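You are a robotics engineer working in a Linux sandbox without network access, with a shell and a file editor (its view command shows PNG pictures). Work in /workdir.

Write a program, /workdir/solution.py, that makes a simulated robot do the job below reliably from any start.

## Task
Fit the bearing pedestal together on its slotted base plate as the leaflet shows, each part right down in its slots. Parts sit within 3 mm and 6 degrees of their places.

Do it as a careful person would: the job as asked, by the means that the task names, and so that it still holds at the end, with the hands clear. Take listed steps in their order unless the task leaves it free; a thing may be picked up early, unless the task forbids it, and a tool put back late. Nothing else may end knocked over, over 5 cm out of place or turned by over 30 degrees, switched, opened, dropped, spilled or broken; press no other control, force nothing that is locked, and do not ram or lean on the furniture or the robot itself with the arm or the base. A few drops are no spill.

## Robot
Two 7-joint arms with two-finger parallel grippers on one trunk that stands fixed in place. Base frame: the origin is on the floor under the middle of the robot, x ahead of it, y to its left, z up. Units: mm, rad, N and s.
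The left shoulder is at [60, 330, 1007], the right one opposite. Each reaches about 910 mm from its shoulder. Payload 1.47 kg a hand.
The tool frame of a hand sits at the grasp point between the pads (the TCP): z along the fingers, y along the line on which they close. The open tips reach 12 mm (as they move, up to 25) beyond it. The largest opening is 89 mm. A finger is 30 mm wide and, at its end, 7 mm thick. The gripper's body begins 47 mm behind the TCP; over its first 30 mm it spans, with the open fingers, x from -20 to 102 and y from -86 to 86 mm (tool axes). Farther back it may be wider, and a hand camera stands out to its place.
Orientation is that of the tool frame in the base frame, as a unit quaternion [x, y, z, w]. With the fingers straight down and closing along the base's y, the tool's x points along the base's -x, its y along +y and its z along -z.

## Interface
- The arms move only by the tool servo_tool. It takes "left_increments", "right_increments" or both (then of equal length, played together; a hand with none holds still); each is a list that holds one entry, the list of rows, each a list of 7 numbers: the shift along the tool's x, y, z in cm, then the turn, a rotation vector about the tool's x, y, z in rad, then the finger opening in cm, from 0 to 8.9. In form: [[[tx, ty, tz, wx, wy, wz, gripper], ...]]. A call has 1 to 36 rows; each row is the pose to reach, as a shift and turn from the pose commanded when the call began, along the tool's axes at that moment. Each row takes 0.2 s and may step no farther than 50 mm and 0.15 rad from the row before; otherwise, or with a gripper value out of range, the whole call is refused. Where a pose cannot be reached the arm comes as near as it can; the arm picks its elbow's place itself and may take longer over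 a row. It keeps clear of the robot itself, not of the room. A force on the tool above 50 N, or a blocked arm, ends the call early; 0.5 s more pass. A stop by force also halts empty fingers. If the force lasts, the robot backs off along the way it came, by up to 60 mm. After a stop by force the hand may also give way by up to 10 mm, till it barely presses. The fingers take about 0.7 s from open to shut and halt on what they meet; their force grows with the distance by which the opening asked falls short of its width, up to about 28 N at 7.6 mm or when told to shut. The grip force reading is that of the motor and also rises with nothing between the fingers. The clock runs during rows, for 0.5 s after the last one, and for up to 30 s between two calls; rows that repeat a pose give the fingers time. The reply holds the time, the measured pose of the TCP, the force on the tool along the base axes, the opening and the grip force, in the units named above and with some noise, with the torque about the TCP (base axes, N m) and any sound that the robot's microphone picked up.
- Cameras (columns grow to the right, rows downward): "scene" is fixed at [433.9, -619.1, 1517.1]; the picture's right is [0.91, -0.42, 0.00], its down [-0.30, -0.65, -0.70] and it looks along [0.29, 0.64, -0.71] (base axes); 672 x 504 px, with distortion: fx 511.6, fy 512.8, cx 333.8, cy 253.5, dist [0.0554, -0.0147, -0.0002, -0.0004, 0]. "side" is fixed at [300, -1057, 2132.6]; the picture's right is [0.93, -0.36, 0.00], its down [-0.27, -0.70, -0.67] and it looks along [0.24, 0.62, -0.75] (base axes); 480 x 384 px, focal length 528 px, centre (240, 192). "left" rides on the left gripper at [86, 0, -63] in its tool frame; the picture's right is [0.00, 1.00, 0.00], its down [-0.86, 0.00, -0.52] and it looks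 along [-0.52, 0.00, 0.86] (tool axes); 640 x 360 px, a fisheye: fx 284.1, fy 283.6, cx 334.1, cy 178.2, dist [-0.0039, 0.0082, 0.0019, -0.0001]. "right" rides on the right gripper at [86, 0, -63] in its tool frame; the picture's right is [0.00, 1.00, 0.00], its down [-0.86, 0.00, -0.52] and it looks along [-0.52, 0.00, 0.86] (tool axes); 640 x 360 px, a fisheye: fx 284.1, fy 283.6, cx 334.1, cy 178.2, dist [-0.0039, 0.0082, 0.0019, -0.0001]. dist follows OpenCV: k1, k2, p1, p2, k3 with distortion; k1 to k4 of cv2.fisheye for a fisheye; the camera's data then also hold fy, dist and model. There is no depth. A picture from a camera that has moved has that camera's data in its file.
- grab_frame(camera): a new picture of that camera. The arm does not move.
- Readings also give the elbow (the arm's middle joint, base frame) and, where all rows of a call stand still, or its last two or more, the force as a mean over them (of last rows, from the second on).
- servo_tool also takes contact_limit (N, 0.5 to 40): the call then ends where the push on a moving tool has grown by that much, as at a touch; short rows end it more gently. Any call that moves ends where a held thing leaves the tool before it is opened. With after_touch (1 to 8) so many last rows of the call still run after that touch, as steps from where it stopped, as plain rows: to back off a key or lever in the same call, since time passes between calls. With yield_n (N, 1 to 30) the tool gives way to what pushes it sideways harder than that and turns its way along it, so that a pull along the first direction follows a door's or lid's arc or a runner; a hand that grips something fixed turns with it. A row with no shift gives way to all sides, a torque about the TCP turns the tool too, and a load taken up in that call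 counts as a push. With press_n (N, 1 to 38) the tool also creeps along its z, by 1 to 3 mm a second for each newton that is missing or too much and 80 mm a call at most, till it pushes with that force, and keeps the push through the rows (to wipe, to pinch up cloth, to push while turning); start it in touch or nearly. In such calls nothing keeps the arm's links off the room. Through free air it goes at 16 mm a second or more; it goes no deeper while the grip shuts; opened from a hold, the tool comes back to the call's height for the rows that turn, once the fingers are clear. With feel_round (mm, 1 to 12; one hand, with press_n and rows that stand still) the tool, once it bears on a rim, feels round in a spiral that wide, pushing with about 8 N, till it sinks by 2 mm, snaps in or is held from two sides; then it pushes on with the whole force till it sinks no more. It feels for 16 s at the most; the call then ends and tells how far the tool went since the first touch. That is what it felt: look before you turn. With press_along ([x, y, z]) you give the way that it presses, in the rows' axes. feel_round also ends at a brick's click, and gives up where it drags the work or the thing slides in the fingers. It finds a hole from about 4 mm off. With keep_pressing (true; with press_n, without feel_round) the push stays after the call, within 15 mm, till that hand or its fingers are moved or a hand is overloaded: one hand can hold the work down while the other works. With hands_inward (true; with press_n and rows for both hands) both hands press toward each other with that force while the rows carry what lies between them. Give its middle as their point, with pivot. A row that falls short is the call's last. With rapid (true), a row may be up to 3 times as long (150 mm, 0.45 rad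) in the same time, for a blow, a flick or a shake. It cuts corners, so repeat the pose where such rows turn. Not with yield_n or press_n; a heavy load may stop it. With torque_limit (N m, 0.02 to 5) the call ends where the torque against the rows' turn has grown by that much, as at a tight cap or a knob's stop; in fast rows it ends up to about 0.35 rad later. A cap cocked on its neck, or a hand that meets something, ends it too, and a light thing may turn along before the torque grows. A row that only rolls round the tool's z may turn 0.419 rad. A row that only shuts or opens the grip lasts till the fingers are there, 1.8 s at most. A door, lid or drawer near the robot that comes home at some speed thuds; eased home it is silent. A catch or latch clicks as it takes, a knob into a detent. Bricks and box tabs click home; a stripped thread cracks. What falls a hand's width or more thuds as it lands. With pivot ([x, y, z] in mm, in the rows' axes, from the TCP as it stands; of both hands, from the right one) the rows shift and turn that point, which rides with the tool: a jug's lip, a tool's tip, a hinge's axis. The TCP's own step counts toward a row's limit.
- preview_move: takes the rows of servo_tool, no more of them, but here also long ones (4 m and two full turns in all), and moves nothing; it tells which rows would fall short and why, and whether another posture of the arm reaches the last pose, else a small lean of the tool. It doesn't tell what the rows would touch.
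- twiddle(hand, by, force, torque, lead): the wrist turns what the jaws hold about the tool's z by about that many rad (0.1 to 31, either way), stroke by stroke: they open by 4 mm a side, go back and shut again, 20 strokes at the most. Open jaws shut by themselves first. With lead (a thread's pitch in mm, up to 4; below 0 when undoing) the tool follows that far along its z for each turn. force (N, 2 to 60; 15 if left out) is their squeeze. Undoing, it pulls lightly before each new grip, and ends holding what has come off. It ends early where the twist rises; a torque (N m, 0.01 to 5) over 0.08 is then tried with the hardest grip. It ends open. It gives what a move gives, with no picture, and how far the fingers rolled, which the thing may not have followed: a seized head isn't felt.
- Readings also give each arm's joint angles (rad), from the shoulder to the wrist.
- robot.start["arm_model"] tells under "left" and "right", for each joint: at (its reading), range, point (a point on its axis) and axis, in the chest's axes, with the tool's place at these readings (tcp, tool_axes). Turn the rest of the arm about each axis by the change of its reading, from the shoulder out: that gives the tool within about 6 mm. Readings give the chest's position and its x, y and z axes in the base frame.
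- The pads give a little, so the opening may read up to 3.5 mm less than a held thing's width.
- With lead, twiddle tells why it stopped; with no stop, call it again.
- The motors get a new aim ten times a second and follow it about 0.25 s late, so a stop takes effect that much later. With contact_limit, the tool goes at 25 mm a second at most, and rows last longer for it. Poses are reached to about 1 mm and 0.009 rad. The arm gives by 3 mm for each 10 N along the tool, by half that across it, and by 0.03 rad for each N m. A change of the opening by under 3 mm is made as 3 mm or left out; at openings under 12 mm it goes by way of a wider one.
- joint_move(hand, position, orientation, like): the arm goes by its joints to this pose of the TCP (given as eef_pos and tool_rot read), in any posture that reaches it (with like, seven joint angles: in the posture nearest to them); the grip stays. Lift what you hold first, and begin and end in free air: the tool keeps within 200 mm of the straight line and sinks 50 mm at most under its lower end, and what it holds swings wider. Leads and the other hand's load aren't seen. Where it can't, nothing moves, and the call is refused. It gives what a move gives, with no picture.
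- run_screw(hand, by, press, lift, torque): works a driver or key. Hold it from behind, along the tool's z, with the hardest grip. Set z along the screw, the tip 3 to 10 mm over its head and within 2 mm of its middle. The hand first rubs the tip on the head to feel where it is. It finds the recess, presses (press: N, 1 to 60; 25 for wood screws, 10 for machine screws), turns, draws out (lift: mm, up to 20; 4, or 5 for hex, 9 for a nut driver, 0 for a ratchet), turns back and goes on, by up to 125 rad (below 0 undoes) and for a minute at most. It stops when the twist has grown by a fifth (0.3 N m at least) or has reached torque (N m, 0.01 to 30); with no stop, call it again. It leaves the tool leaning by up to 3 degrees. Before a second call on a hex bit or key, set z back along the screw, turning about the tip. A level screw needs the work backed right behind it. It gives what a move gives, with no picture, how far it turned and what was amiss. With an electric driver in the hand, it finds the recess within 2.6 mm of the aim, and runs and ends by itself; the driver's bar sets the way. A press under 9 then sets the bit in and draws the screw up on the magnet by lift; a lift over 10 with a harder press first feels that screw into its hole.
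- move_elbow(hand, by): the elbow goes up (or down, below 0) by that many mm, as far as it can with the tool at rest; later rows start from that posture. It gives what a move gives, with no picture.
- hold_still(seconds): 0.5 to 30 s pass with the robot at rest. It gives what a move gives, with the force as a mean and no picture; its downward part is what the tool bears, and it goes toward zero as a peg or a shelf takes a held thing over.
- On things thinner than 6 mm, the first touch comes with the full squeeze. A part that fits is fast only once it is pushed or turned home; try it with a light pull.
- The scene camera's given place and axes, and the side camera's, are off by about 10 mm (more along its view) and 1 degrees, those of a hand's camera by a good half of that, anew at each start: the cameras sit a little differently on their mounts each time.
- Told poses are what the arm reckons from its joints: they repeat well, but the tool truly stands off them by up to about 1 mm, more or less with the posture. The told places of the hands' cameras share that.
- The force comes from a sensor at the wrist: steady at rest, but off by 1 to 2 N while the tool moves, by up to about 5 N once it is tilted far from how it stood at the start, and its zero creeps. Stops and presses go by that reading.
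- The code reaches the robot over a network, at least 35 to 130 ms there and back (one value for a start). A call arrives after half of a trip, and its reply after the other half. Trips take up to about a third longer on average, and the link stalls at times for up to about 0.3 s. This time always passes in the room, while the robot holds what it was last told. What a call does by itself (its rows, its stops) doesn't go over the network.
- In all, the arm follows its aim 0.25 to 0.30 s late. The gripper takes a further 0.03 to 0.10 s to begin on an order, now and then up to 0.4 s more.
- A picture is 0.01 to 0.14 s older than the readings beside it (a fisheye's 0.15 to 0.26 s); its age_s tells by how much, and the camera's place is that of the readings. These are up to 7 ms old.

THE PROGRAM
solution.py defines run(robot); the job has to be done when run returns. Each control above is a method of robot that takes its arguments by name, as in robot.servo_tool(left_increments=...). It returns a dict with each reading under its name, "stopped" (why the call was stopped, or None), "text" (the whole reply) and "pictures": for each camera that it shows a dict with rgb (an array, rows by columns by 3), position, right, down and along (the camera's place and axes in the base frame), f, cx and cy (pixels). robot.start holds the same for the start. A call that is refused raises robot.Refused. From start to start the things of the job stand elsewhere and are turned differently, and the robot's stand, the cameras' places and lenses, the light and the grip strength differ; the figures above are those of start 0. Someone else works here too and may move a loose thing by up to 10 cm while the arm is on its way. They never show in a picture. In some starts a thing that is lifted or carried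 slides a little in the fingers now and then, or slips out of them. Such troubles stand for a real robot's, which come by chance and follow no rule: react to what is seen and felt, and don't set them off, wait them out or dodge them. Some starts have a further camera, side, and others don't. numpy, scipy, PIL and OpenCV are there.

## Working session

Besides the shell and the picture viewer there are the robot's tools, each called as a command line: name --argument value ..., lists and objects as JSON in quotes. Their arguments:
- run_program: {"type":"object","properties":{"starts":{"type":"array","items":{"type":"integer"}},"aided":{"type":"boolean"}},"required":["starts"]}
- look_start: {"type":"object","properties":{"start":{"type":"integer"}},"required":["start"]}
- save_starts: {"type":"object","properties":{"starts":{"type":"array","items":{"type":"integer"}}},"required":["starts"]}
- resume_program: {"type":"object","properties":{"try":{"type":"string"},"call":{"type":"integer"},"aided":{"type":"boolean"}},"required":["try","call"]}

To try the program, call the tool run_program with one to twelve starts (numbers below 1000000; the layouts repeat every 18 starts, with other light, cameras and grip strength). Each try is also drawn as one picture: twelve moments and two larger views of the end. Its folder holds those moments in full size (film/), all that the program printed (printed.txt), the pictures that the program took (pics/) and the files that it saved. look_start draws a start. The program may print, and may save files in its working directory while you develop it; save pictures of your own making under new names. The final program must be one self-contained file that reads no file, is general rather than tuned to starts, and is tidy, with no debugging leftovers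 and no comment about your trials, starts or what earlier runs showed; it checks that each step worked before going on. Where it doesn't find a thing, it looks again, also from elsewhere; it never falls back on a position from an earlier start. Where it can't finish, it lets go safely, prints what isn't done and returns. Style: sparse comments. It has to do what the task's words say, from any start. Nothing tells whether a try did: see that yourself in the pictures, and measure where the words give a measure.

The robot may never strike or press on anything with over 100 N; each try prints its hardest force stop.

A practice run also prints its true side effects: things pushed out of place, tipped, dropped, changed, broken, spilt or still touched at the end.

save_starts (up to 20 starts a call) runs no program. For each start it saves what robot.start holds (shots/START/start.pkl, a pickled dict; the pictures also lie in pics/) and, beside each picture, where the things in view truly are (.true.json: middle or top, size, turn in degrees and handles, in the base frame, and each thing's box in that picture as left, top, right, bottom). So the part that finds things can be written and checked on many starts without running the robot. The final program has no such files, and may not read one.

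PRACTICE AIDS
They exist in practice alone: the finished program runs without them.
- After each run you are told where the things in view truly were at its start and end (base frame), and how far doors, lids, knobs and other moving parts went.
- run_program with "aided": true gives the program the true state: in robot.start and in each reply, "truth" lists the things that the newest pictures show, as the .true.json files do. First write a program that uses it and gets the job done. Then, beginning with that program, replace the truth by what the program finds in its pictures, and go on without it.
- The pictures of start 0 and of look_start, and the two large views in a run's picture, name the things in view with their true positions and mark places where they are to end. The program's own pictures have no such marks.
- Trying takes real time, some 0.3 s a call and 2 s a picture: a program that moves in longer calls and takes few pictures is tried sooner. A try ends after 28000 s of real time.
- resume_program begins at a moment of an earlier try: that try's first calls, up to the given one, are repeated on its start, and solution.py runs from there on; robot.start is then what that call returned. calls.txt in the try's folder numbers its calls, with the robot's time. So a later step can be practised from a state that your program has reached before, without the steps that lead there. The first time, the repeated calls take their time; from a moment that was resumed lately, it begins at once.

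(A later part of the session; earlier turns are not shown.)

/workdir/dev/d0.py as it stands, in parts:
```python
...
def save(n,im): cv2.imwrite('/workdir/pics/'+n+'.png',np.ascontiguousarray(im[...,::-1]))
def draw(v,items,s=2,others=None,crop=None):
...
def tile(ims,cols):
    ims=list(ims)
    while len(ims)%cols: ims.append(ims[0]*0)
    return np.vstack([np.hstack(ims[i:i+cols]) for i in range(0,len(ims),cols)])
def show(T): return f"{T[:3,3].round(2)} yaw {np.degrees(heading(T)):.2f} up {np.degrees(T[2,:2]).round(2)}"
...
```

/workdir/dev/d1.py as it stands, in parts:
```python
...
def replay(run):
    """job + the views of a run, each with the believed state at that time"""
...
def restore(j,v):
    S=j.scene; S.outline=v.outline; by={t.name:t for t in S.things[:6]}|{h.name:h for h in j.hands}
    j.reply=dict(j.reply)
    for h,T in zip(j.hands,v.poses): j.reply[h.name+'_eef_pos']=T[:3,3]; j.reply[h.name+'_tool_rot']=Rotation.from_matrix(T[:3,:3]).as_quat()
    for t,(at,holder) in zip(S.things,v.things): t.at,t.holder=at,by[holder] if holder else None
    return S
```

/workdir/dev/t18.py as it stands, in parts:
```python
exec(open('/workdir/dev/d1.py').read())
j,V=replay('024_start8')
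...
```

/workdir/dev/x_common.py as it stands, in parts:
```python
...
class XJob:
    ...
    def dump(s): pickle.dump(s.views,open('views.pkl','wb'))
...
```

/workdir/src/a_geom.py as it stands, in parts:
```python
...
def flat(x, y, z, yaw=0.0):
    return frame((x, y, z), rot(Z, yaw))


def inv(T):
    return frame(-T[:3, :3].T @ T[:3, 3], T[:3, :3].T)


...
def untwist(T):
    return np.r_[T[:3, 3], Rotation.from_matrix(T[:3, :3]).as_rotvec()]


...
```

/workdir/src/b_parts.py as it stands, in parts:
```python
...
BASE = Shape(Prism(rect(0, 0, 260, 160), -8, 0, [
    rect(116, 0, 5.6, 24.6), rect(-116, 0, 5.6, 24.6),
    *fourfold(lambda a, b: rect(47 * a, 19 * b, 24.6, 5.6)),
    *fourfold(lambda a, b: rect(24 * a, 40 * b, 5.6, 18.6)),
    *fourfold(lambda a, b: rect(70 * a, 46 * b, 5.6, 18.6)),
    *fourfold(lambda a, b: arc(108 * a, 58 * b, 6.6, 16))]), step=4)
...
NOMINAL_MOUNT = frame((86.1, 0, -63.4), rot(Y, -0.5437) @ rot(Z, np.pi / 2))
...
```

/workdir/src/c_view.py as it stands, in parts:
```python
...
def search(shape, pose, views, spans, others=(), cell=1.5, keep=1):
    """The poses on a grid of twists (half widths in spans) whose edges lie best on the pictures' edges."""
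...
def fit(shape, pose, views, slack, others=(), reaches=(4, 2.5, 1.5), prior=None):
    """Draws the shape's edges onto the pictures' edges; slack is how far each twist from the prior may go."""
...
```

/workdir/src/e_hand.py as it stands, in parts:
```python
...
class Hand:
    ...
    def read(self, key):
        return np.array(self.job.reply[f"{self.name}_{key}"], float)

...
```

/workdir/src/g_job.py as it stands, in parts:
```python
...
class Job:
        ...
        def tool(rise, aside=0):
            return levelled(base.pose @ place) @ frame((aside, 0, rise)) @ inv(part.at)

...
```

```bash
cd /workdir; grep -v "^      " runs/024_start7/log.txt | cut -c1-200 | awk -F'[][]' '$2>=215 && $2<=640'
```

```text
[215]     pressed True [0.33 0.04 0.  ] [-1.   0.7 -2.4]
[219]     locate base plate 0.82 644 [ 0.05  0.16 -0.08 -0.04  0.07  0.06]
[219] take_hold right gusset [ 606.9 -210.3  766.1] yaw 170.9 up [-1.2  0.1] grasp [ 2.    0.   37.89] [ 0.  0. -1.] 5 0.17 goal [555.9  71.3 748. ] yaw 94.8 up [-0.  0.]
[226]     locate gusset 0.77 62 [-0.    0.11 -0.   -0.14 -0.   -0.01]
[229] take_hold -> True 5.00 [-0.85 -0.14  0.23 -0.08  0.19  0.2 ] [-0.2 -0.4  0.3]
[231] seat right gusset [-24.  40.   0.] yaw 90.0 up [-0.  0.]
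[235]     held 0.46 50 [ 0.    0.84  0.   -0.45 -0.    0.09] 0.00 0 [0. 0. 0. 0. 0. 0.]
[235]     locate base plate 0.79 944 [-0.89  1.99  0.57 -0.02 -0.21 -0.95]
[239]     held 0.00 0 [0. 0. 0. 0. 0. 0.] 0.00 0 [0. 0. 0. 0. 0. 0.]
[239]     locate base plate 0.81 692 [-0.26  0.08  0.29 -0.01  0.    0.  ]
[241]     touch [ 1.29 -0.63 14.5 ] [0.5 0.4 0.6]
[242]     felt [-4.93 -1.5   7.61] stopped in row 2 (right hand): it sank and bears again, or is held from two sides; the commanded pose is now the measured one
[243]     touch [-4.93 -1.5   7.61] [-0.2  0.1  0.5]
[244]     felt [-5.57 -0.56  7.73] stopped in row 2 (right hand): it sank and bears again, or is held from two sides; the commanded pose is now the measured one
[246]     pressed True [-5.27 -0.68  7.73] [-0.9 -0.4  0.8]
[249]     caught [-3.41  6.12] 1.92
[253]     locate base plate 0.83 904 [-0.04 -0.24 -0.17  0.09 -0.02  0.17]
[254]     split [ 467.6 -235.2  972.8] yaw -124.2 up [-0.7 -0.7] 134.59 890.58 663.73
[271]     inspect web [0.66 0.51 0.35]
[271]     inspect web [0.7  0.37 0.35]
[271]     inspect gusset [0.74 0.56 0.36]
[271] take_hold right gusset [ 683.8 -219.1  757.3] yaw -7.7 up [-1.8  0.8] grasp [ 2.    0.   37.89] [ 0.  0. -1.] 5 0.17 goal [603.2  75.1 748.3] yaw 95.0 up [ 0. -0.]
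[277]     locate gusset 0.83 82 [ 0.   -1.28 -0.   -0.37  0.   -0.06]
[280] take_hold -> True 5.00 [-0.04  0.27  0.12 -0.27 -0.12  0.06] [-0.2  1.2 -0.2]
[282] seat right gusset [24. 40.  0.] yaw 90.0 up [-0. -0.]
[286]     held 0.04 27 [ 0.    0.01  0.01 -0.   -0.    0.  ] 0.00 0 [0. 0. 0. 0. 0. 0.]
[286]     locate base plate 0.80 982 [ 1.53  0.7   0.21  0.22 -0.13 -1.07]
[290]     held 0.04 27 [ 0.    0.4   0.01 -0.31 -0.    0.03] 0.00 0 [0. 0. 0. 0. 0. 0.]
[290]     locate base plate 0.89 551 [ 0.07 -0.67  0.34  0.09 -0.07  0.01]
[292]     touch [ 1.26 -0.33  5.57] [-0.2  1.4  0.1]
[293]     felt [ 2.08  1.39 -1.68] stopped in row 2 (right hand): it sank and bears again, or is held from two sides; the commanded pose is now the measured one
[295]     pressed True [ 2.08  1.39 -1.68] [-0.7 -0.3  0.2]
[299]     locate base plate 0.83 891 [-0.11  0.31 -0.26  0.09 -0.04 -0.  ]
[299] take_hold right gusset [ 674.9 -279.9  762.5] yaw -4.4 up [-1.  -3.1] grasp [ 2.    0.   37.89] [ 0.  0. -1.] 5 0.17 goal [610.9  -4.6 748.3] yaw -86.1 up [-0.4  0.2]
[305]     locate gusset 0.70 70 [ 0.   -1.69 -0.    0.08  0.   -0.02]
[308] take_hold -> True 5.00 [ 0.03  0.63  0.02 -0.21  0.16  0.02] [-1.5  2.4  0. ]
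[310] seat right gusset [ 24. -40.   0.] yaw -90.0 up [0. 0.]
[314]     held 0.00 27 [ 0.    0.2   0.01 -0.14 -0.    0.02] 0.00 0 [0. 0. 0. 0. 0. 0.]
[314]     locate base plate 0.79 922 [-0.76  1.98  0.14 -0.24  0.04  0.  ]
[317] TROUBLE the right hand met something
[317] examine right
[326]     held 0.12 103 [ 0.32  0.1  -0.38 -0.07  0.25  0.01] 0.51 102 [ 0.02  0.05 11.18 -0.03  2.86  0.01]
[342] review -> 
[342] seat right gusset [ 24. -40.   0.] yaw -90.0 up [ 0. -0.]
[347]     held 0.00 27 [ 0.    0.27  0.01 -0.19 -0.    0.03] 0.00 0 [0. 0. 0. 0. 0. 0.]
[347]     locate base plate 0.80 918 [ 0.54  2.58  0.46 -0.17 -0.21 -0.97]
[350] TROUBLE the right hand met something
[350] examine right
[359]     held 0.13 113 [ 0.38  0.12 -0.16 -0.06  0.28  0.01] 0.53 119 [-0.16  0.04 10.95 -0.02  2.84  0.01]
[375] review -> 
[375] seat right gusset [ 24. -40.  -0.] yaw -90.0 up [ 0. -0.]
[380]     held 0.04 27 [ 0.    0.1   0.01 -0.07 -0.    0.01] 0.00 0 [0. 0. 0. 0. 0. 0.]
[380]     locate base plate 0.80 918 [ 0.59  2.67  0.39 -0.1  -0.18 -1.  ]
[383] TROUBLE the right hand met something
[383] examine right
[392]     held 0.04 103 [ 0.02  0.23 -0.01 -0.14 -0.02  0.03] 0.59 104 [ 2.69  0.2  16.3  -0.12  5.88  0.03]
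[394] seat right gusset [ 24. -40.   0.] yaw -90.0 up [ 0. -0.]
[399]     held 0.46 35 [ 0.    0.57  0.   -0.49 -0.    0.08] 0.00 0 [0. 0. 0. 0. 0. 0.]
[399]     locate base plate 0.79 964 [-0.33  0.28  0.11 -0.    0.02 -0.03]
[402]     held 0.74 35 [ 0.    0.7   0.   -0.61  0.    0.09] 0.00 0 [0. 0. 0. 0. 0. 0.]
[402]     locate base plate 0.82 662 [-0.   -0.04  0.41 -0.02 -0.   -0.05]
[404]     touch [ 0.89 -0.04  6.54] [ 0.  -1.1 -0.2]
[405]     felt [ 1.47 -0.23  0.54] stopped in row 2 (right hand): it sank and bears again, or is held from two sides; the commanded pose is now the measured one
[407]     pressed True [1.67 0.14 0.54] [-0.4 -0.6  0.4]
[411]     locate base plate 0.80 886 [ 0.09  0.24 -0.36 -0.09 -0.01  0.  ]
[411] take_hold right gusset [ 595.6 -274.3  754.2] yaw 174.5 up [ 1.2 -2.3] grasp [ 2.    0.   37.89] [ 0.  0. -1.] 5 0.17 goal [561.9  -5.7 748.7] yaw -86.1 up [0.2 0.1]
[417]     locate gusset 0.44 54 [ 0.   -1.58 -0.    0.13  0.    0.01]
[417]     locate gusset 0.43 56 [ 0.   -1.54 -0.    0.1   0.    0.  ]
[417] TROUBLE the gusset is not where it was
[447] review -> 
[447] take_hold right gusset [ 596.9 -274.2  748. ] yaw 169.4 up [1.3 1.9] grasp [ 2.    0.   45.89] [ 0.  0. -1.] 5 0.77 goal [562.7  -9.2 747.9] yaw -85.0 up [-0.  0.]
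[452]     locate gusset 0.61 41 [ 0.   -1.46  0.   -0.08  0.   -0.  ]
[455] take_hold -> True 5.30 [-0.26  0.6   0.13  0.06  0.23  0.28] [ 0.2 -0.4  0.2]
[457] seat right gusset [-24. -40.   0.] yaw -90.0 up [ 0. -0.]
[461]     held 0.22 51 [ 0.    0.34  0.   -0.11  0.    0.04] 0.00 0 [0. 0. 0. 0. 0. 0.]
[461]     locate base plate 0.77 1097 [ 2.86  0.41  0.79  0.37 -0.19 -1.03]
[465]     held 0.00 0 [0. 0. 0. 0. 0. 0.] 0.00 0 [0. 0. 0. 0. 0. 0.]
[465]     locate base plate 0.81 795 [-0.22 -0.34  0.38  0.2  -0.06  0.02]
[467]     touch [-0.52  0.69  0.75] [ 0.3 -0.3 -0.3]
[469]     pressed True [-1.2   0.94  0.84] [ 0.6 -0.3 -0.1]
[473]     locate base plate 0.82 1045 [ 0.2   0.45 -0.19 -0.05  0.01 -0.01]
[473] take_hold right rib [ 652.5 -158.5  761.3] yaw -7.5 up [-0.1 -0. ] grasp [ 0.    0.   59.89] [ 0.  0. -1.] 5 0.00 goal [516.1  28.7 748.5] yaw 93.9 up [ 0.5 -0.3]
[478]     locate small board 0.91 495 [-0.25 -4.39 -2.65  0.17 -0.02 -0.79]
[481] take_hold -> True 5.00 [ 0.17 -0.06  0.48  0.08  0.15  0.18] [ 0.1 -0.6 -0.3]
[483] seat right rib [-70.   0.   0.] yaw 90.0 up [-0.  0.]
[487]     held 0.08 90 [ 0.    0.59  0.   -0.26 -0.    0.15] 0.00 0 [0. 0. 0. 0. 0. 0.]
[487]     locate base plate 0.77 1173 [-0.64 -0.73 -0.27 -0.06  0.02  0.08]
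[491]     held 0.17 90 [ 0.    0.63  0.   -0.41 -0.    0.18] 0.00 0 [0. 0. 0. 0. 0. 0.]
[491]     locate base plate 0.79 1021 [-0.38 -0.2   0.28 -0.07 -0.01 -0.04]
[493]     touch [ 0.01 -0.71 29.49] [ 0.3 -0.4 -2.7]
[494]     felt [-0.3   1.42 -0.19] stopped in row 2 (right hand): it sank and bears again, or is held from two sides; the commanded pose is now the measured one
[496]     pressed True [-0.11  1.31 -0.2 ] [-0.1 -0.3 -2.7]
[500]     locate base plate 0.84 1083 [-0.06  0.08 -0.   -0.02 -0.06  0.01]
[500] take_hold right rib [ 656.2 -106.3  758.6] yaw -8.3 up [ 0. -0.] grasp [ 0.    0.   59.89] [ 0.  0. -1.] 5 0.00 goal [654.7  37.4 749.3] yaw -86.0 up [-0.4  0.3]
[505]     locate small board 0.88 339 [ 0.72 -1.3  -1.09  0.18 -0.14 -0.28]
[508] take_hold -> True 5.00 [-0.14  0.45  0.24 -0.09 -0.12  0.  ] [ 0.1 -0.1 -0.1]
[510] seat right rib [70.  0.  0.] yaw -90.0 up [ 0. -0.]
[514]     held 0.26 90 [ 0.    0.84 -0.   -1.13 -0.    0.21] 0.00 0 [0. 0. 0. 0. 0. 0.]
[514]     locate base plate 0.69 1305 [-1.95  3.79 -0.33 -0.2   0.15 -0.11]
[517]     held 0.24 91 [-0.    0.86 -0.   -1.06 -0.    0.19] 0.00 0 [0. 0. 0. 0. 0. 0.]
[517]     locate base plate 0.71 1333 [ 0.06 -0.09  0.08 -0.08  0.03  0.  ]
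[520]     held 0.18 91 [ 0.    0.87 -0.   -0.88 -0.    0.14] 0.00 0 [0. 0. 0. 0. 0. 0.]
[520]     locate base plate 0.68 1156 [-0.03  0.03  0.1  -0.02 -0.02  0.01]
[522]     touch [ 0.12  0.66 28.83] [ 0.9  0.1 -3. ]
[523]     felt [-0.15  0.93  0.94] stopped in row 2 (right hand): it sank and bears again, or is held from two sides; the commanded pose is now the measured one
[525]     pressed True [-0.25  1.03  0.94] [ 0.3 -0.1 -2.1]
[529]     locate base plate 0.78 1142 [-0.04 -0.15  0.    0.04 -0.02  0.01]
[529] take_hold left lug [639.3 470.  757.8] yaw -17.6 up [0. 0.] grasp [ 0.    0.   45.89] [ 0.  0. -1.] 5 0.00 goal [466.9  28.1 748.3] yaw 93.9 up [ 0.1 -0.2]
[530]     split [ 508.  -254.2  972. ] yaw -124.5 up [-0.9  0.4] 140.05 889.38 722.97
[537]     locate large board 0.88 326 [ 0.23  0.44  0.28  0.05 -0.09  0.07]
[540] take_hold -> True 5.00 [-0.35  0.    0.09  0.26  0.02 -0.18] [-0.3  0.7  0.2]
[542] seat left lug [-116.   -0.    0.] yaw 90.0 up [-0.  0.]
[546]     held 0.83 46 [-0.    0.28 -0.   -0.07 -0.    0.03] 0.00 0 [0. 0. 0. 0. 0. 0.]
[546]     locate base plate 0.79 1420 [ 0.17 -2.78 -0.58 -0.06  0.09  1.15]
[549]     held 0.83 46 [-0.    0.04 -0.    0.02 -0.    0.  ] 0.00 0 [0. 0. 0. 0. 0. 0.]
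[549]     locate base plate 0.77 1483 [-0.1   0.24  0.09 -0.    0.02 -0.04]
[552]     held 0.89 46 [-0.   -0.02 -0.    0.02 -0.   -0.01] 0.00 0 [0. 0. 0. 0. 0. 0.]
[552]     locate base plate 0.80 809 [ 0.41 -0.17  0.52  0.03 -0.07  0.11]
[554]     touch [ 0.12 -0.16 -0.62] [-0.4  0.1  0.4]
[556]     pressed True [ 0.12 -0.16 -0.62] [-0.4  0.3  0.5]
[560]     locate base plate 0.80 1295 [-0.19 -0.09 -0.51 -0.04  0.07 -0.09]
[560] take_hold left lug [624.4 421.9 758. ] yaw -17.5 up [ 0.1 -0.1] grasp [ 0.    0.   45.89] [ 0.  0. -1.] 5 0.00 goal [698.7  43.4 748.4] yaw -85.0 up [-0.   0.1]
[566]     locate large board 0.86 228 [-0.11  0.1   0.3  -0.03  0.03 -0.  ]
[569] take_hold -> True 5.00 [-0.37  0.35 -0.31  0.07  0.02  0.05] [-0.1  0.   0. ]
[571] seat left lug [116.   0.   0.] yaw -90.0 up [ 0. -0.]
[575]     held 0.89 46 [-0.    0.29  0.   -0.14 -0.    0.03] 0.00 0 [0. 0. 0. 0. 0. 0.]
[575]     locate base plate 0.74 1569 [-0.57 -0.4  -0.08  0.08  0.08 -0.04]
[579]     held 0.93 46 [-0.    0.03  0.   -0.02  0.    0.  ] 0.00 0 [0. 0. 0. 0. 0. 0.]
[579]     locate base plate 0.72 815 [-0.1   0.06  0.23  0.02 -0.05 -0.05]
[581]     touch [0.28 0.13 8.92] [-0.5  0.3 -1. ]
[582]     felt [0.13 0.25 3.12] None
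[583]     touch [0.1  0.12 3.12] [-1.1 -0.1  0.3]
[585]     pressed True [-0.05  0.01  3.22] [ 0.9 -2.4  0.2]
[588]     caught [-6.7   2.07] -1.86
[592]     locate base plate 0.74 1442 [-0.32  0.18  0.07  0.07  0.06  0.05]
[610]     inspect web [0.74 0.53 0.35]
[610]     inspect web [0.73 0.4  0.35]
[610]     inspect lug [0.79 0.47 0.31]
[610]     inspect lug [0.66 0.46 0.28]
[610]     inspect rib [0.82 0.63 0.28]
[610]     inspect rib [0.75 0.41 0.26]
[610]     inspect gusset [0.81 0.57 0.41]
[610]     inspect gusset [0.73 0.58 0.35]
[610]     inspect gusset [0.06 0.1  0.07]
[610] TROUBLE a gusset does not stand in its place
[638] seek gusset 8
[638] candidates ->  | 0.37 250 [536. -14. 771.]  | 0.30 220 [535. -13. 776.]
```

```bash
cd /workdir; grep -v "^      " runs/024_start7/log.txt | cut -c1-220 | awk -F'[][]' '$2<=215'; cat > dev/t19.py <<'E'
exec(open('/workdir/dev/d1.py').read())
j,V=replay('024_start7')
A=[v for v in V if v.n<=67]; S=restore(j,[v for v in V if v.n>67][0]); 
for t in A[2].truth+A[-1].truth:
    if t['name'] in('base plate','small board') or 'board' in t['name'] or 'plate' in t['name']: print(t)
for v in A:
    f=fit(BASE,search(BASE,S.base.pose,[v],[6,6,6,0,0,.04],cell=2)[0],[v],[20,20,20,.05,.05,.05])
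    print(v.name,v.n,show(f.pose),round(f.share,2),f.count)
E
python dev/t19.py
```

```text
[33] calibrate -> left 4 [ 1.48 -1.25  5.66  0.25 -0.01  0.24]
[67] calibrate -> right 4 [  2.65 -12.97   2.11  -0.08  -0.21   0.79]
[67] seek leaflet 16
[67] candidates ->  | 0.85 124 [911. 131. 873.]
[67] seek -> [846.6 121.6 740.4] yaw 8.4 up [ 0. -0.] None
[67] seek base plate 16
[67] candidates ->  | 0.83 1834 [601.  41. 744.]
[67] seek -> [601.3  40.9 748.1] yaw 6.7 up [0. 0.] None
[67] seek large board 16
[67] candidates ->  | 0.76 3063 [665. 378. 749.]  | 0.37 2871 [650. 330. 749.]
[67] seek -> [665.4 377.9 757.9] yaw -107.4 up [0.  0.1] None
[67] seek small board 16
[67] candidates ->  | 0.54 2752 [ 647. -194.  750.]
[67] seek -> [ 647.  -194.2  759.2] yaw -97.7 up [-0.   0.1] None
[67] seek plate rest 16
[67] candidates ->  | 0.83 725 [489. 364. 748.]
[67] seek -> [489.2 364.3 756.2] yaw 90.2 up [-0.  0.] None
[67] seek top plate 16
[67] candidates ->  | 0.79 1078 [437. 199. 744.]  | 0.77 929 [437. 199. 744.]
[67] seek -> [437.3 199.  747.9] yaw 111.3 up [-0.2  0.3] None
[67] seek boss 16
[67] candidates ->  | 0.85 203 [657. 177. 753.]  | 0.78 208 [578. 206. 753.]  | 0.40 258 [576. 212. 753.]  | 0.35 245 [577. 205. 753.]
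[67] seek -> [656.9 177.2 747.3] yaw 0.0 up [0.  0.1] None
[67] seek boss 16
[67] candidates ->  | 0.78 208 [578. 206. 753.]  | 0.40 258 [576. 212. 753.]  | 0.35 245 [577. 205. 753.]  | 0.35 246 [578. 206. 753.]
[67] seek -> [577.6 205.9 747.4] yaw 0.0 up [-0.1 -0. ] None
[67] seek gusset 16
[67] candidates ->  | 0.55 380 [ 613. -208.  781.]  | 0.47 370 [ 612. -213.  781.]  | 0.35 459 [ 605. -264.  777.]
[80] candidates ->  | 0.81 404 [ 600. -208.  781.]  | 0.79 408 [ 592. -268.  781.]  | 0.75 341 [ 678. -280.  781.]  | 0.73 357 [ 686. -221.  781.]
[80] look_closer -> gusset [ 603.9 -208.9  759.3] yaw 171.8 up [-0.8 -0.4]
[80] seek -> [ 603.9 -208.9  759.3] yaw 171.8 up [-0.8 -0.4] None
[80] seek gusset 16
[80] candidates ->  | 0.40 374 [ 589. -267.  784.]
[92] candidates ->  | 0.80 397 [ 687. -222.  782.]  | 0.79 387 [ 593. -268.  781.]  | 0.73 402 [ 679. -280.  781.]  | 0.53 473 [ 596. -269.  785.]
[92] look_closer -> gusset [ 683.4 -220.7  760.2] yaw -9.2 up [0.6 1. ]
[92] seek -> [ 683.4 -220.7  760.2] yaw -9.2 up [0.6 1. ] None
[92] seek gusset 16
[92] candidates ->  | 0.42 362 [ 588. -266.  783.]  | 0.35 370 [ 598. -280.  776.]  | 0.32 459 [ 602. -266.  776.]  | 0.30 451 [ 601. -268.  774.]
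[104] candidates ->  | 0.83 360 [ 593. -268.  780.]  | 0.77 399 [ 679. -280.  781.]  | 0.52 471 [ 596. -269.  785.]  | 0.50 333 [ 600. -274.  779.]
[104] look_closer -> gusset [ 596.5 -268.5  759. ] yaw 172.5 up [-0.5 -0.5]
[104] seek -> [ 596.5 -268.5  759. ] yaw 172.5 up [-0.5 -0.5] None
[104] seek gusset 16
[104] candidates ->  | 0.49 360 [ 667. -279.  780.]  | 0.49 371 [ 679. -279.  784.]  | 0.30 456 [ 678. -278.  783.]
[116] candidates ->  | 0.71 363 [ 680. -279.  782.]  | 0.47 432 [ 676. -278.  785.]  | 0.32 445 [ 672. -280.  772.]  | 0.31 393 [ 671. -274.  777.]
[116] look_closer -> gusset [ 676.  -278.4  760.4] yaw -8.4 up [-0.9  0.7]
[116] seek -> [ 676.  -278.4  760.4] yaw -8.4 up [-0.9  0.7] None
[116] review -> 
[116] take_hold left web [720.8 360.5 758. ] yaw -107.4 up [0.  0.1] grasp [ 0.    0.   53.89] [ 0.  0. -1.] 5 0.00 goal [603.5  22.1 748.1] yaw 6.7 up [0. 0.]
[121]     locate large board 0.84 762 [-0.17 -0.05  0.02 -0.05 -0.03  0.02]
[124] take_hold -> True 5.00 [ 0.03  0.11  0.3   0.16 -0.06 -0.19] [-0.9  0.1  1.6]
[126] seat left web [  0. -19.  -0.] yaw 0.0 up [-0. -0.]
[130]     held 0.78 87 [-0.    0.14  0.    0.   -0.    0.14] 0.00 0 [0. 0. 0. 0. 0. 0.]
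[130]     locate base plate 0.83 421 [-0.04 -0.19 -0.12 -0.    0.03 -0.03]
[131]   !! servo_tool stopped in row 4 (left hand): the held thing left the tool; the commanded pose is now the measured one []
[131] TROUBLE a web slipped out of the fingers
[160] seek web 8
[160] candidates ->  | 0.65 948 [604.  18. 778.]  | 0.61 1039 [604.  18. 779.]  | 0.59 1066 [604.  22. 778.]  | 0.59 1070 [604.  22. 778.]
[173] candidates ->  | 0.67 1096 [604.  22. 778.]  | 0.67 1099 [604.  22. 778.]  | 0.67 1097 [604.  22. 778.]  | 0.67 1097 [604.  22. 778.]
[173] look_closer -> web [  0. -19.   0.] yaw 0.0 up [0. 0.]
[173] seek -> [  0. -19.   0.] yaw 0.0 up [0. 0.] base plate
[173] review -> 
[173] drag base plate [-20.  -5.   0.] [601.3  40.8 747.9] yaw 6.7 up [0.1 0. ]
[173] take_hold right web [603.5  21.9 747.9] yaw 6.7 up [0.1 0. ] grasp [ 0.    0.   35.89] [ 0.  0. -1.] 5 0.00 goal [583.5  16.9 747.9] yaw 6.7 up [0.1 0. ]
[179]     locate base plate 0.82 575 [ 0.36  0.23  0.68  0.16 -0.27 -1.1 ]
[182] take_hold -> True 5.30 [-0.45  0.95  0.57 -0.01  0.09  0.58] [-0.1  1.8  0. ]
[185]     dragged [8.3 0.6 0.9] [ 0.04 -0.66 -0.16] [ 7.54 -3.11  4.28]
[192]     locate base plate 0.81 580 [ 0.38  0.06 -0.07  0.13 -0.29 -0.7 ]
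[192] drag -> [583.6  33.7 748.5] yaw 3.8 up [0.3 0.1]
[192] take_hold left web [672.9 375.9 757.9] yaw -107.5 up [0.  0.1] grasp [ 0.    0.   53.89] [ 0.  0. -1.] 5 0.00 goal [582.3  52.6 748.6] yaw 3.8 up [0.3 0.1]
[198]     locate large board 0.84 514 [ 0.19  0.11  0.32  0.   -0.   -0.05]
[201] take_hold -> True 5.00 [ 0.15 -0.26 -0.3   0.01  0.19 -0.31] [ 0.3 -0.1  0.2]
[203] seat left web [ 0. 19.  0.] yaw 0.0 up [ 0. -0.]
[207]     held 0.78 90 [-0.    0.37 -0.    0.19  0.    0.07] 0.00 0 [0. 0. 0. 0. 0. 0.]
[207]     locate base plate 0.74 626 [-0.3  -0.46 -0.61 -0.04  0.19  1.01]
[211]     held 0.70 90 [-0.   -0.01  0.    0.1  -0.    0.01] 0.00 0 [0. 0. 0. 0. 0. 0.]
[211]     locate base plate 0.84 355 [-0.1   0.06  0.19 -0.06  0.05 -0.04]
[213]     touch [0.33 0.05 0.1 ] [-0.2  0.5 -2.8]
[215]     pressed True [0.33 0.04 0.  ] [-1.   0.7 -2.4]
{'name': 'slotted base plate', 'centre': [601.0, 41.0, 744.0], 'size': [260.0, 160.0, 8.0], 'yaw': -173.0, 'tilt': 0, 'foot_top_z': [740.0, 748.0]}
{'name': 'long web plate', 'centre': [721.0, 361.0, 788.0], 'size': [180.0, 5.0, 74.0], 'yaw': -107.0, 'tilt': 0, 'foot_top_z': [751.0, 825.0]}
{'name': 'long web plate', 'centre': [673.0, 376.0, 788.0], 'size': [180.0, 5.0, 74.0], 'yaw': -107.0, 'tilt': 0, 'foot_top_z': [751.0, 825.0]}
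{'name': 'top plate', 'centre': [438.0, 199.0, 744.0], 'size': [156.0, 58.0, 8.0], 'yaw': -69.0, 'tilt': 0, 'foot_top_z': [740.0, 748.0]}
{'name': 'small parts board', 'centre': [645.0, -195.0, 749.0], 'size': [230.0, 150.0, 18.0], 'yaw': -97.0, 'tilt': 0, 'foot_top_z': [740.0, 758.0]}
{'name': 'plate rest', 'centre': [490.0, 365.0, 748.0], 'size': [148.0, 70.0, 16.0], 'yaw': -90.0, 'tilt': 0, 'foot_top_z': [740.0, 756.0]}
{'name': 'slotted base plate', 'centre': [601.0, 41.0, 744.0], 'size': [260.0, 160.0, 8.0], 'yaw': -173.0, 'tilt': 0, 'foot_top_z': [740.0, 748.0]}
{'name': 'long web plate', 'centre': [721.0, 361.0, 788.0], 'size': [180.0, 5.0, 74.0], 'yaw': -107.0, 'tilt': 0, 'foot_top_z': [751.0, 825.0]}
{'name': 'long web plate', 'centre': [673.0, 376.0, 788.0], 'size': [180.0, 5.0, 74.0], 'yaw': -107.0, 'tilt': 0, 'foot_top_z': [751.0, 825.0]}
{'name': 'top plate', 'centre': [438.0, 199.0, 744.0], 'size': [156.0, 58.0, 8.0], 'yaw': -69.0, 'tilt': 0, 'foot_top_z': [740.0, 748.0]}
{'name': 'small parts board', 'centre': [645.0, -195.0, 749.0], 'size': [230.0, 150.0, 18.0], 'yaw': -97.0, 'tilt': 0, 'foot_top_z': [740.0, 758.0]}
{'name': 'plate rest', 'centre': [490.0, 365.0, 748.0], 'size': [148.0, 70.0, 16.0], 'yaw': -90.0, 'tilt': 0, 'foot_top_z': [740.0, 756.0]}
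left 4 [601.66  40.04 748.03] yaw 6.84 up [ 0.17 -0.08] 0.85 461
left 8 [601.53  40.04 747.52] yaw 6.71 up [ 0.05 -0.03] 0.85 441
left 11 [601.14  40.59 747.72] yaw 6.70 up [ 0.26 -0.09] 0.88 618
left 14 [601.68  40.33 747.8 ] yaw 6.70 up [-0.06  0.02] 0.85 603
left 18 [601.3   40.94 747.99] yaw 6.75 up [-0.02 -0.02] 0.82 642
left 23 [601.3   40.96 748.2 ] yaw 6.74 up [0.04 0.07] 0.86 610
left 28 [601.3   40.99 748.1 ] yaw 6.67 up [ 0.04 -0.03] 0.87 605
left 33 [601.37  40.9  748.07] yaw 6.74 up [-0.    0.01] 0.8 601
right 38 [610.44  40.74 745.49] yaw 5.62 up [ 0.23 -0.3 ] 0.8 626
right 42 [609.09  44.32 748.33] yaw 5.72 up [-0.02  0.01] 0.84 438
right 45 [604.08  41.22 747.45] yaw 5.69 up [ 0.12 -0.11] 0.88 653
right 48 [607.05  43.16 749.95] yaw 5.81 up [0.4  0.37] 0.87 631
right 52 [602.4   42.   748.44] yaw 5.77 up [-0.08  0.44] 0.83 630
right 57 [603.17  42.96 748.67] yaw 5.70 up [0.05 0.55] 0.84 584
right 62 [602.2   43.19 748.93] yaw 5.65 up [ 0.05 -0.13] 0.88 617
right 67 [601.55  42.96 748.11] yaw 5.78 up [0.44 0.44] 0.87 612
```

```bash
cd /workdir; cat > dev/t19.py <<'E'
exec(open('/workdir/dev/d1.py').read())
j,V=replay('024_start7')
A=[v for v in V if v.n<=67]; S=restore(j,[v for v in V if v.n>67][0]); B=flat(601.3,40.95,748.05,np.radians(6.72))
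for h in j.hands: h.mount=NOMINAL_MOUNT
ims=[]
for v in A:
    f=fit(BASE,search(BASE,B,[v],[15,15,12,0,0,.06],cell=3)[0],[v],[20,20,20,.05,.05,.05],reaches=(7,4,2.5,1.5))
    m=inv(v.pose)@B@inv(f.pose)@v.pose
    print(v.name,v.n,(untwist(m)*[1,1,1,57.3,57.3,57.3]).round(2),round(f.share,2),f.count,v.picture.get('age_s'),v.tool[:3,3].round(), v.tool[:3,2].round(2))
    if v.n>48: ims.append(draw(v,[(BASE,f.pose)],1.5))
save('a',tile(ims,2))
E
python dev/t19.py; sed -n 30,70p runs/024_start7/calls.txt | cut -c1-200
```

```text
left 4 [ 2.75  0.06  5.24  0.44 -0.05  0.35] 0.83 486 0.191 [ 578.  416. 1020.] [-0.21  0.08 -0.97]
left 8 [ 2.27 -1.    5.12  0.31  0.02  0.24] 0.85 441 0.188 [718. 299. 976.] [-0.1   0.   -0.99]
left 11 [1.16 0.6  5.39 0.5  0.09 0.25] 0.88 618 0.2 [ 556.   52. 1021.] [-0.22 -0.04 -0.97]
left 14 [ 0.89 -0.31  5.42  0.32 -0.01  0.21] 0.86 573 0.203 [602. 250. 995.] [ 0.36 -0.   -0.93]
left 18 [ 1.45 -1.12  5.61  0.28 -0.    0.26] 0.81 632 0.176 [576.  32. 902.] [ 0.42  0.13 -0.9 ]
left 23 [ 1.72 -1.61  5.78  0.19 -0.06  0.22] 0.86 610 0.181 [580. 114. 884.] [ 0.07 -0.23 -0.97]
left 28 [ 1.17 -1.16  5.7   0.28  0.06  0.23] 0.87 605 0.192 [539.  21. 890.] [ 0.15  0.04 -0.99]
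left 33 [ 1.58 -1.13  5.7   0.27 -0.02  0.26] 0.79 595 0.19 [598.  53. 904.] [ 0.11 -0.35 -0.93]
right 38 [ -1.29 -12.2    1.33   0.08   0.45  -0.16] 0.81 547 0.229 [ 579. -417. 1021.] [-0.21 -0.09 -0.97]
right 42 [ -0.29 -14.78   1.46  -0.1    0.2   -0.12] 0.84 438 0.256 [ 718. -300.  976.] [-0.1   0.   -0.99]
right 45 [ -0.44 -12.7    1.34   0.08   0.16  -0.17] 0.89 624 0.236 [ 556.  -52. 1020.] [-0.23  0.04 -0.97]
right 48 [  1.39 -13.93   2.17  -0.43   0.35  -0.02] 0.87 608 0.249 [ 602. -250.  995.] [ 0.36  0.   -0.93]
right 52 [  0.36 -13.83   2.61  -0.5    0.07  -0.14] 0.83 590 0.236 [608.  11. 902.] [ 0.09  0.43 -0.9 ]
right 57 [ -1.2  -14.89   1.54  -0.19   0.13  -0.31] 0.84 584 0.251 [537.  54. 884.] [ 0.24 -0.05 -0.97]
right 62 [ -0.4  -15.67   1.43  -0.18   0.54   0.03] 0.88 617 0.246 [600. -27. 890.] [ 0.03  0.15 -0.99]
right 67 [  1.17 -14.41   2.23  -0.36   0.51  -0.02] 0.87 609 0.235 [600.  41. 904.] [ 0.35 -0.07 -0.93]
30 57.1 s joint_move
31 58.1 s servo_tool
32 59.2 s hold_still
33 59.3 s grab_frame
34 61.0 s servo_tool
35 65.6 s joint_move
36 67.3 s joint_move
37 68.4 s hold_still
38 68.5 s grab_frame
39 75.6 s joint_move
40 77.3 s servo_tool
41 78.3 s hold_still
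42 78.5 s grab_frame
43 80.2 s joint_move
44 81.3 s hold_still
45 81.3 s grab_frame
46 85.3 s joint_move
47 86.3 s hold_still
48 86.4 s grab_frame
49 91.7 s joint_move
50 92.8 s servo_tool
51 93.9 s hold_still
52 94.0 s grab_frame
53 95.3 s servo_tool
54 97.1 s joint_move
55 98.4 s servo_tool
56 99.5 s hold_still
57 99.5 s grab_frame
58 101.1 s servo_tool
59 106.7 s joint_move
60 107.7 s servo_tool
61 108.8 s hold_still
62 108.9 s grab_frame
63 110.2 s servo_tool
64 112.3 s joint_move
65 113.3 s servo_tool
66 114.4 s hold_still
67 114.5 s grab_frame
68 145.7 s servo_tool
69 149.3 s joint_move
70 150.4 s hold_still
```

```bash
cd /workdir; cat > dev/t20.py <<'E'
exec(open('/workdir/dev/d1.py').read())
out={}
for run in sorted(os.path.basename(p) for p in glob.glob('/workdir/runs/02[34]_*')+glob.glob('/workdir/runs/017_*')):
    try: j,V=replay(run)
    except Exception as e: print(run,e); continue
    A=V[:16]
    if [v.name for v in A]!=['left']*8+['right']*8: print(run,'odd'); continue
    S=restore(j,V[16]); B=S.base.pose
    for h in j.hands: h.mount=NOMINAL_MOUNT
    rows=[]
    for v in A:
        f=fit(BASE,search(BASE,B,[v],[15,15,12,0,0,.06],cell=3)[0],[v],[20,20,20,.05,.05,.05],reaches=(7,4,2.5,1.5))
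        rows.append((v.name,v.pose,f.pose,f.share,f.count))
    out[run]=(B,rows); print(run,[round(r[3],2) for r in rows],flush=True)
pickle.dump(out,open('/workdir/dev/calib.pkl','wb'))
E
python dev/t20.py
```

```text
017_start0 [np.float64(0.64), np.float64(0.63), np.float64(0.72), np.float64(0.62), np.float64(0.72), np.float64(0.67), np.float64(0.72), np.float64(0.69), np.float64(0.61), np.float64(0.78), np.float64(0.7), np.float64(0.73), np.float64(0.67), np.float64(0.73), np.float64(0.76), np.float64(0.72)]
017_start1 [np.float64(0.55), np.float64(0.83), np.float64(0.71), np.float64(0.72), np.float64(0.69), np.float64(0.59), np.float64(0.61), np.float64(0.72), np.float64(0.68), np.float64(0.88), np.float64(0.74), np.float64(0.75), np.float64(0.69), np.float64(0.66), np.float64(0.71), np.float64(0.71)]
017_start10 [np.float64(0.82), np.float64(0.88), np.float64(0.89), np.float64(0.85), np.float64(0.81), np.float64(0.87), np.float64(0.89), np.float64(0.81), np.float64(0.82), np.float64(0.86), np.float64(0.85), np.float64(0.83), np.float64(0.8), np.float64(0.85), np.float64(0.89), np.float64(0.82)]
017_start12 [np.float64(0.83), np.float64(0.87), np.float64(0.87), np.float64(0.83), np.float64(0.83), np.float64(0.82), np.float64(0.81), np.float64(0.82), np.float64(0.78), np.float64(0.8), np.float64(0.78), np.float64(0.82), np.float64(0.74), np.float64(0.71), np.float64(0.84), np.float64(0.83)]
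017_start13 [np.float64(0.8), np.float64(0.81), np.float64(0.82), np.float64(0.83), np.float64(0.79), np.float64(0.77), np.float64(0.84), np.float64(0.79), np.float64(0.54), np.float64(0.69), np.float64(0.77), np.float64(0.76), np.float64(0.72), np.float64(0.71), np.float64(0.81), np.float64(0.78)]
017_start17 [np.float64(0.88), np.float64(0.85), np.float64(0.86), np.float64(0.89), np.float64(0.85), np.float64(0.81), np.float64(0.88), np.float64(0.84), np.float64(0.89), np.float64(0.89), np.float64(0.85), np.float64(0.87), np.float64(0.83), np.float64(0.85), np.float64(0.87), np.float64(0.87)]
017_start3 [np.float64(0.78), np.float64(0.86), np.float64(0.85), np.float64(0.84), np.float64(0.81), np.float64(0.81), np.float64(0.73), np.float64(0.81), np.float64(0.73), np.float64(0.92), np.float64(0.86), np.float64(0.84), np.float64(0.8), np.float64(0.83), np.float64(0.82), np.float64(0.79)]
017_start9 [np.float64(0.81), np.float64(0.85), np.float64(0.88), np.float64(0.85), np.float64(0.84), np.float64(0.85), np.float64(0.9), np.float64(0.84), np.float64(0.76), np.float64(0.86), np.float64(0.84), np.float64(0.85), np.float64(0.82), np.float64(0.82), np.float64(0.79), np.float64(0.85)]
023_start0 [np.float64(0.65), np.float64(0.62), np.float64(0.71), np.float64(0.61), np.float64(0.71), np.float64(0.67), np.float64(0.72), np.float64(0.68), np.float64(0.62), np.float64(0.8), np.float64(0.68), np.float64(0.74), np.float64(0.66), np.float64(0.76), np.float64(0.74), np.float64(0.73)]
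023_start1 [np.float64(0.52), np.float64(0.85), np.float64(0.71), np.float64(0.72), np.float64(0.69), np.float64(0.56), np.float64(0.63), np.float64(0.72), np.float64(0.68), np.float64(0.88), np.float64(0.76), np.float64(0.77), np.float64(0.7), np.float64(0.68), np.float64(0.69), np.float64(0.71)]
023_start12 [np.float64(0.8), np.float64(0.84), np.float64(0.87), np.float64(0.84), np.float64(0.83), np.float64(0.82), np.float64(0.82), np.float64(0.83), np.float64(0.78), np.float64(0.8), np.float64(0.76), np.float64(0.82), np.float64(0.74), np.float64(0.76), np.float64(0.82), np.float64(0.83)]
023_start2 [np.float64(0.65), np.float64(0.61), np.float64(0.67), np.float64(0.63), np.float64(0.72), np.float64(0.72), np.float64(0.78), np.float64(0.75), np.float64(0.68), np.float64(0.79), np.float64(0.72), np.float64(0.7), np.float64(0.7), np.float64(0.74), np.float64(0.71), np.float64(0.73)]
023_start3 [np.float64(0.78), np.float64(0.86), np.float64(0.79), np.float64(0.85), np.float64(0.8), np.float64(0.8), np.float64(0.71), np.float64(0.81), np.float64(0.75), np.float64(0.9), np.float64(0.87), np.float64(0.85), np.float64(0.79), np.float64(0.87), np.float64(0.81), np.float64(0.8)]
023_start4 [np.float64(0.6), np.float64(0.86), np.float64(0.74), np.float64(0.83), np.float64(0.78), np.float64(0.76), np.float64(0.65), np.float64(0.82), np.float64(0.86), np.float64(0.87), np.float64(0.82), np.float64(0.89), np.float64(0.81), np.float64(0.86), np.float64(0.84), np.float64(0.81)]
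023_start5 [np.float64(0.59), np.float64(0.88), np.float64(0.73), np.float64(0.77), np.float64(0.77), np.float64(0.7), np.float64(0.74), np.float64(0.75), np.float64(0.78), np.float64(0.86), np.float64(0.78), np.float64(0.8), np.float64(0.73), np.float64(0.72), np.float64(0.77), np.float64(0.75)]
023_start9 [np.float64(0.8), np.float64(0.87), np.float64(0.89), np.float64(0.85), np.float64(0.83), np.float64(0.85), np.float64(0.89), np.float64(0.84), np.float64(0.77), np.float64(0.85), np.float64(0.82), np.float64(0.84), np.float64(0.82), np.float64(0.82), np.float64(0.8), np.float64(0.85)]
024_start10 [np.float64(0.82), np.float64(0.86), np.float64(0.88), np.float64(0.85), np.float64(0.8), np.float64(0.84), np.float64(0.89), np.float64(0.82), np.float64(0.8), np.float64(0.87), np.float64(0.85), np.float64(0.84), np.float64(0.8), np.float64(0.85), np.float64(0.89), np.float64(0.8)]
024_start11 [np.float64(0.69), np.float64(0.81), np.float64(0.69), np.float64(0.71), np.float64(0.68), np.float64(0.66), np.float64(0.59), np.float64(0.7), np.float64(0.68), np.float64(0.8), np.float64(0.69), np.float64(0.68), np.float64(0.64), np.float64(0.64), np.float64(0.67), np.float64(0.7)]
024_start13 [np.float64(0.81), np.float64(0.81), np.float64(0.83), np.float64(0.82), np.float64(0.8), np.float64(0.79), np.float64(0.85), np.float64(0.78), np.float64(0.52), np.float64(0.69), np.float64(0.77), np.float64(0.76), np.float64(0.73), np.float64(0.73), np.float64(0.83), np.float64(0.79)]
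024_start14 [np.float64(0.6), np.float64(0.81), np.float64(0.8), np.float64(0.75), np.float64(0.76), np.float64(0.78), np.float64(0.81), np.float64(0.76), np.float64(0.76), np.float64(0.81), np.float64(0.81), np.float64(0.8), np.float64(0.78), np.float64(0.8), np.float64(0.75), np.float64(0.79)]
024_start15 [np.float64(0.86), np.float64(0.74), np.float64(0.77), np.float64(0.74), np.float64(0.79), np.float64(0.81), np.float64(0.83), np.float64(0.85), np.float64(0.87), np.float64(0.88), np.float64(0.84), np.float64(0.88), np.float64(0.82), np.float64(0.87), np.float64(0.83), np.float64(0.87)]
024_start6 [np.float64(0.73), np.float64(0.78), np.float64(0.78), np.float64(0.72), np.float64(0.76), np.float64(0.7), np.float64(0.79), np.float64(0.76), np.float64(0.7), np.float64(0.72), np.float64(0.78), np.float64(0.69), np.float64(0.72), np.float64(0.67), np.float64(0.75), np.float64(0.75)]
024_start7 [np.float64(0.84), np.float64(0.85), np.float64(0.88), np.float64(0.86), np.float64(0.81), np.float64(0.86), np.float64(0.87), np.float64(0.8), np.float64(0.81), np.float64(0.84), np.float64(0.89), np.float64(0.87), np.float64(0.83), np.float64(0.84), np.float64(0.88), np.float64(0.87)]
024_start8 [np.float64(0.85), np.float64(0.86), np.float64(0.85), np.float64(0.85), np.float64(0.84), np.float64(0.81), np.float64(0.83), np.float64(0.82), np.float64(0.76), np.float64(0.75), np.float64(0.8), np.float64(0.85), np.float64(0.82), np.float64(0.86), np.float64(0.88), np.float64(0.84)]
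```

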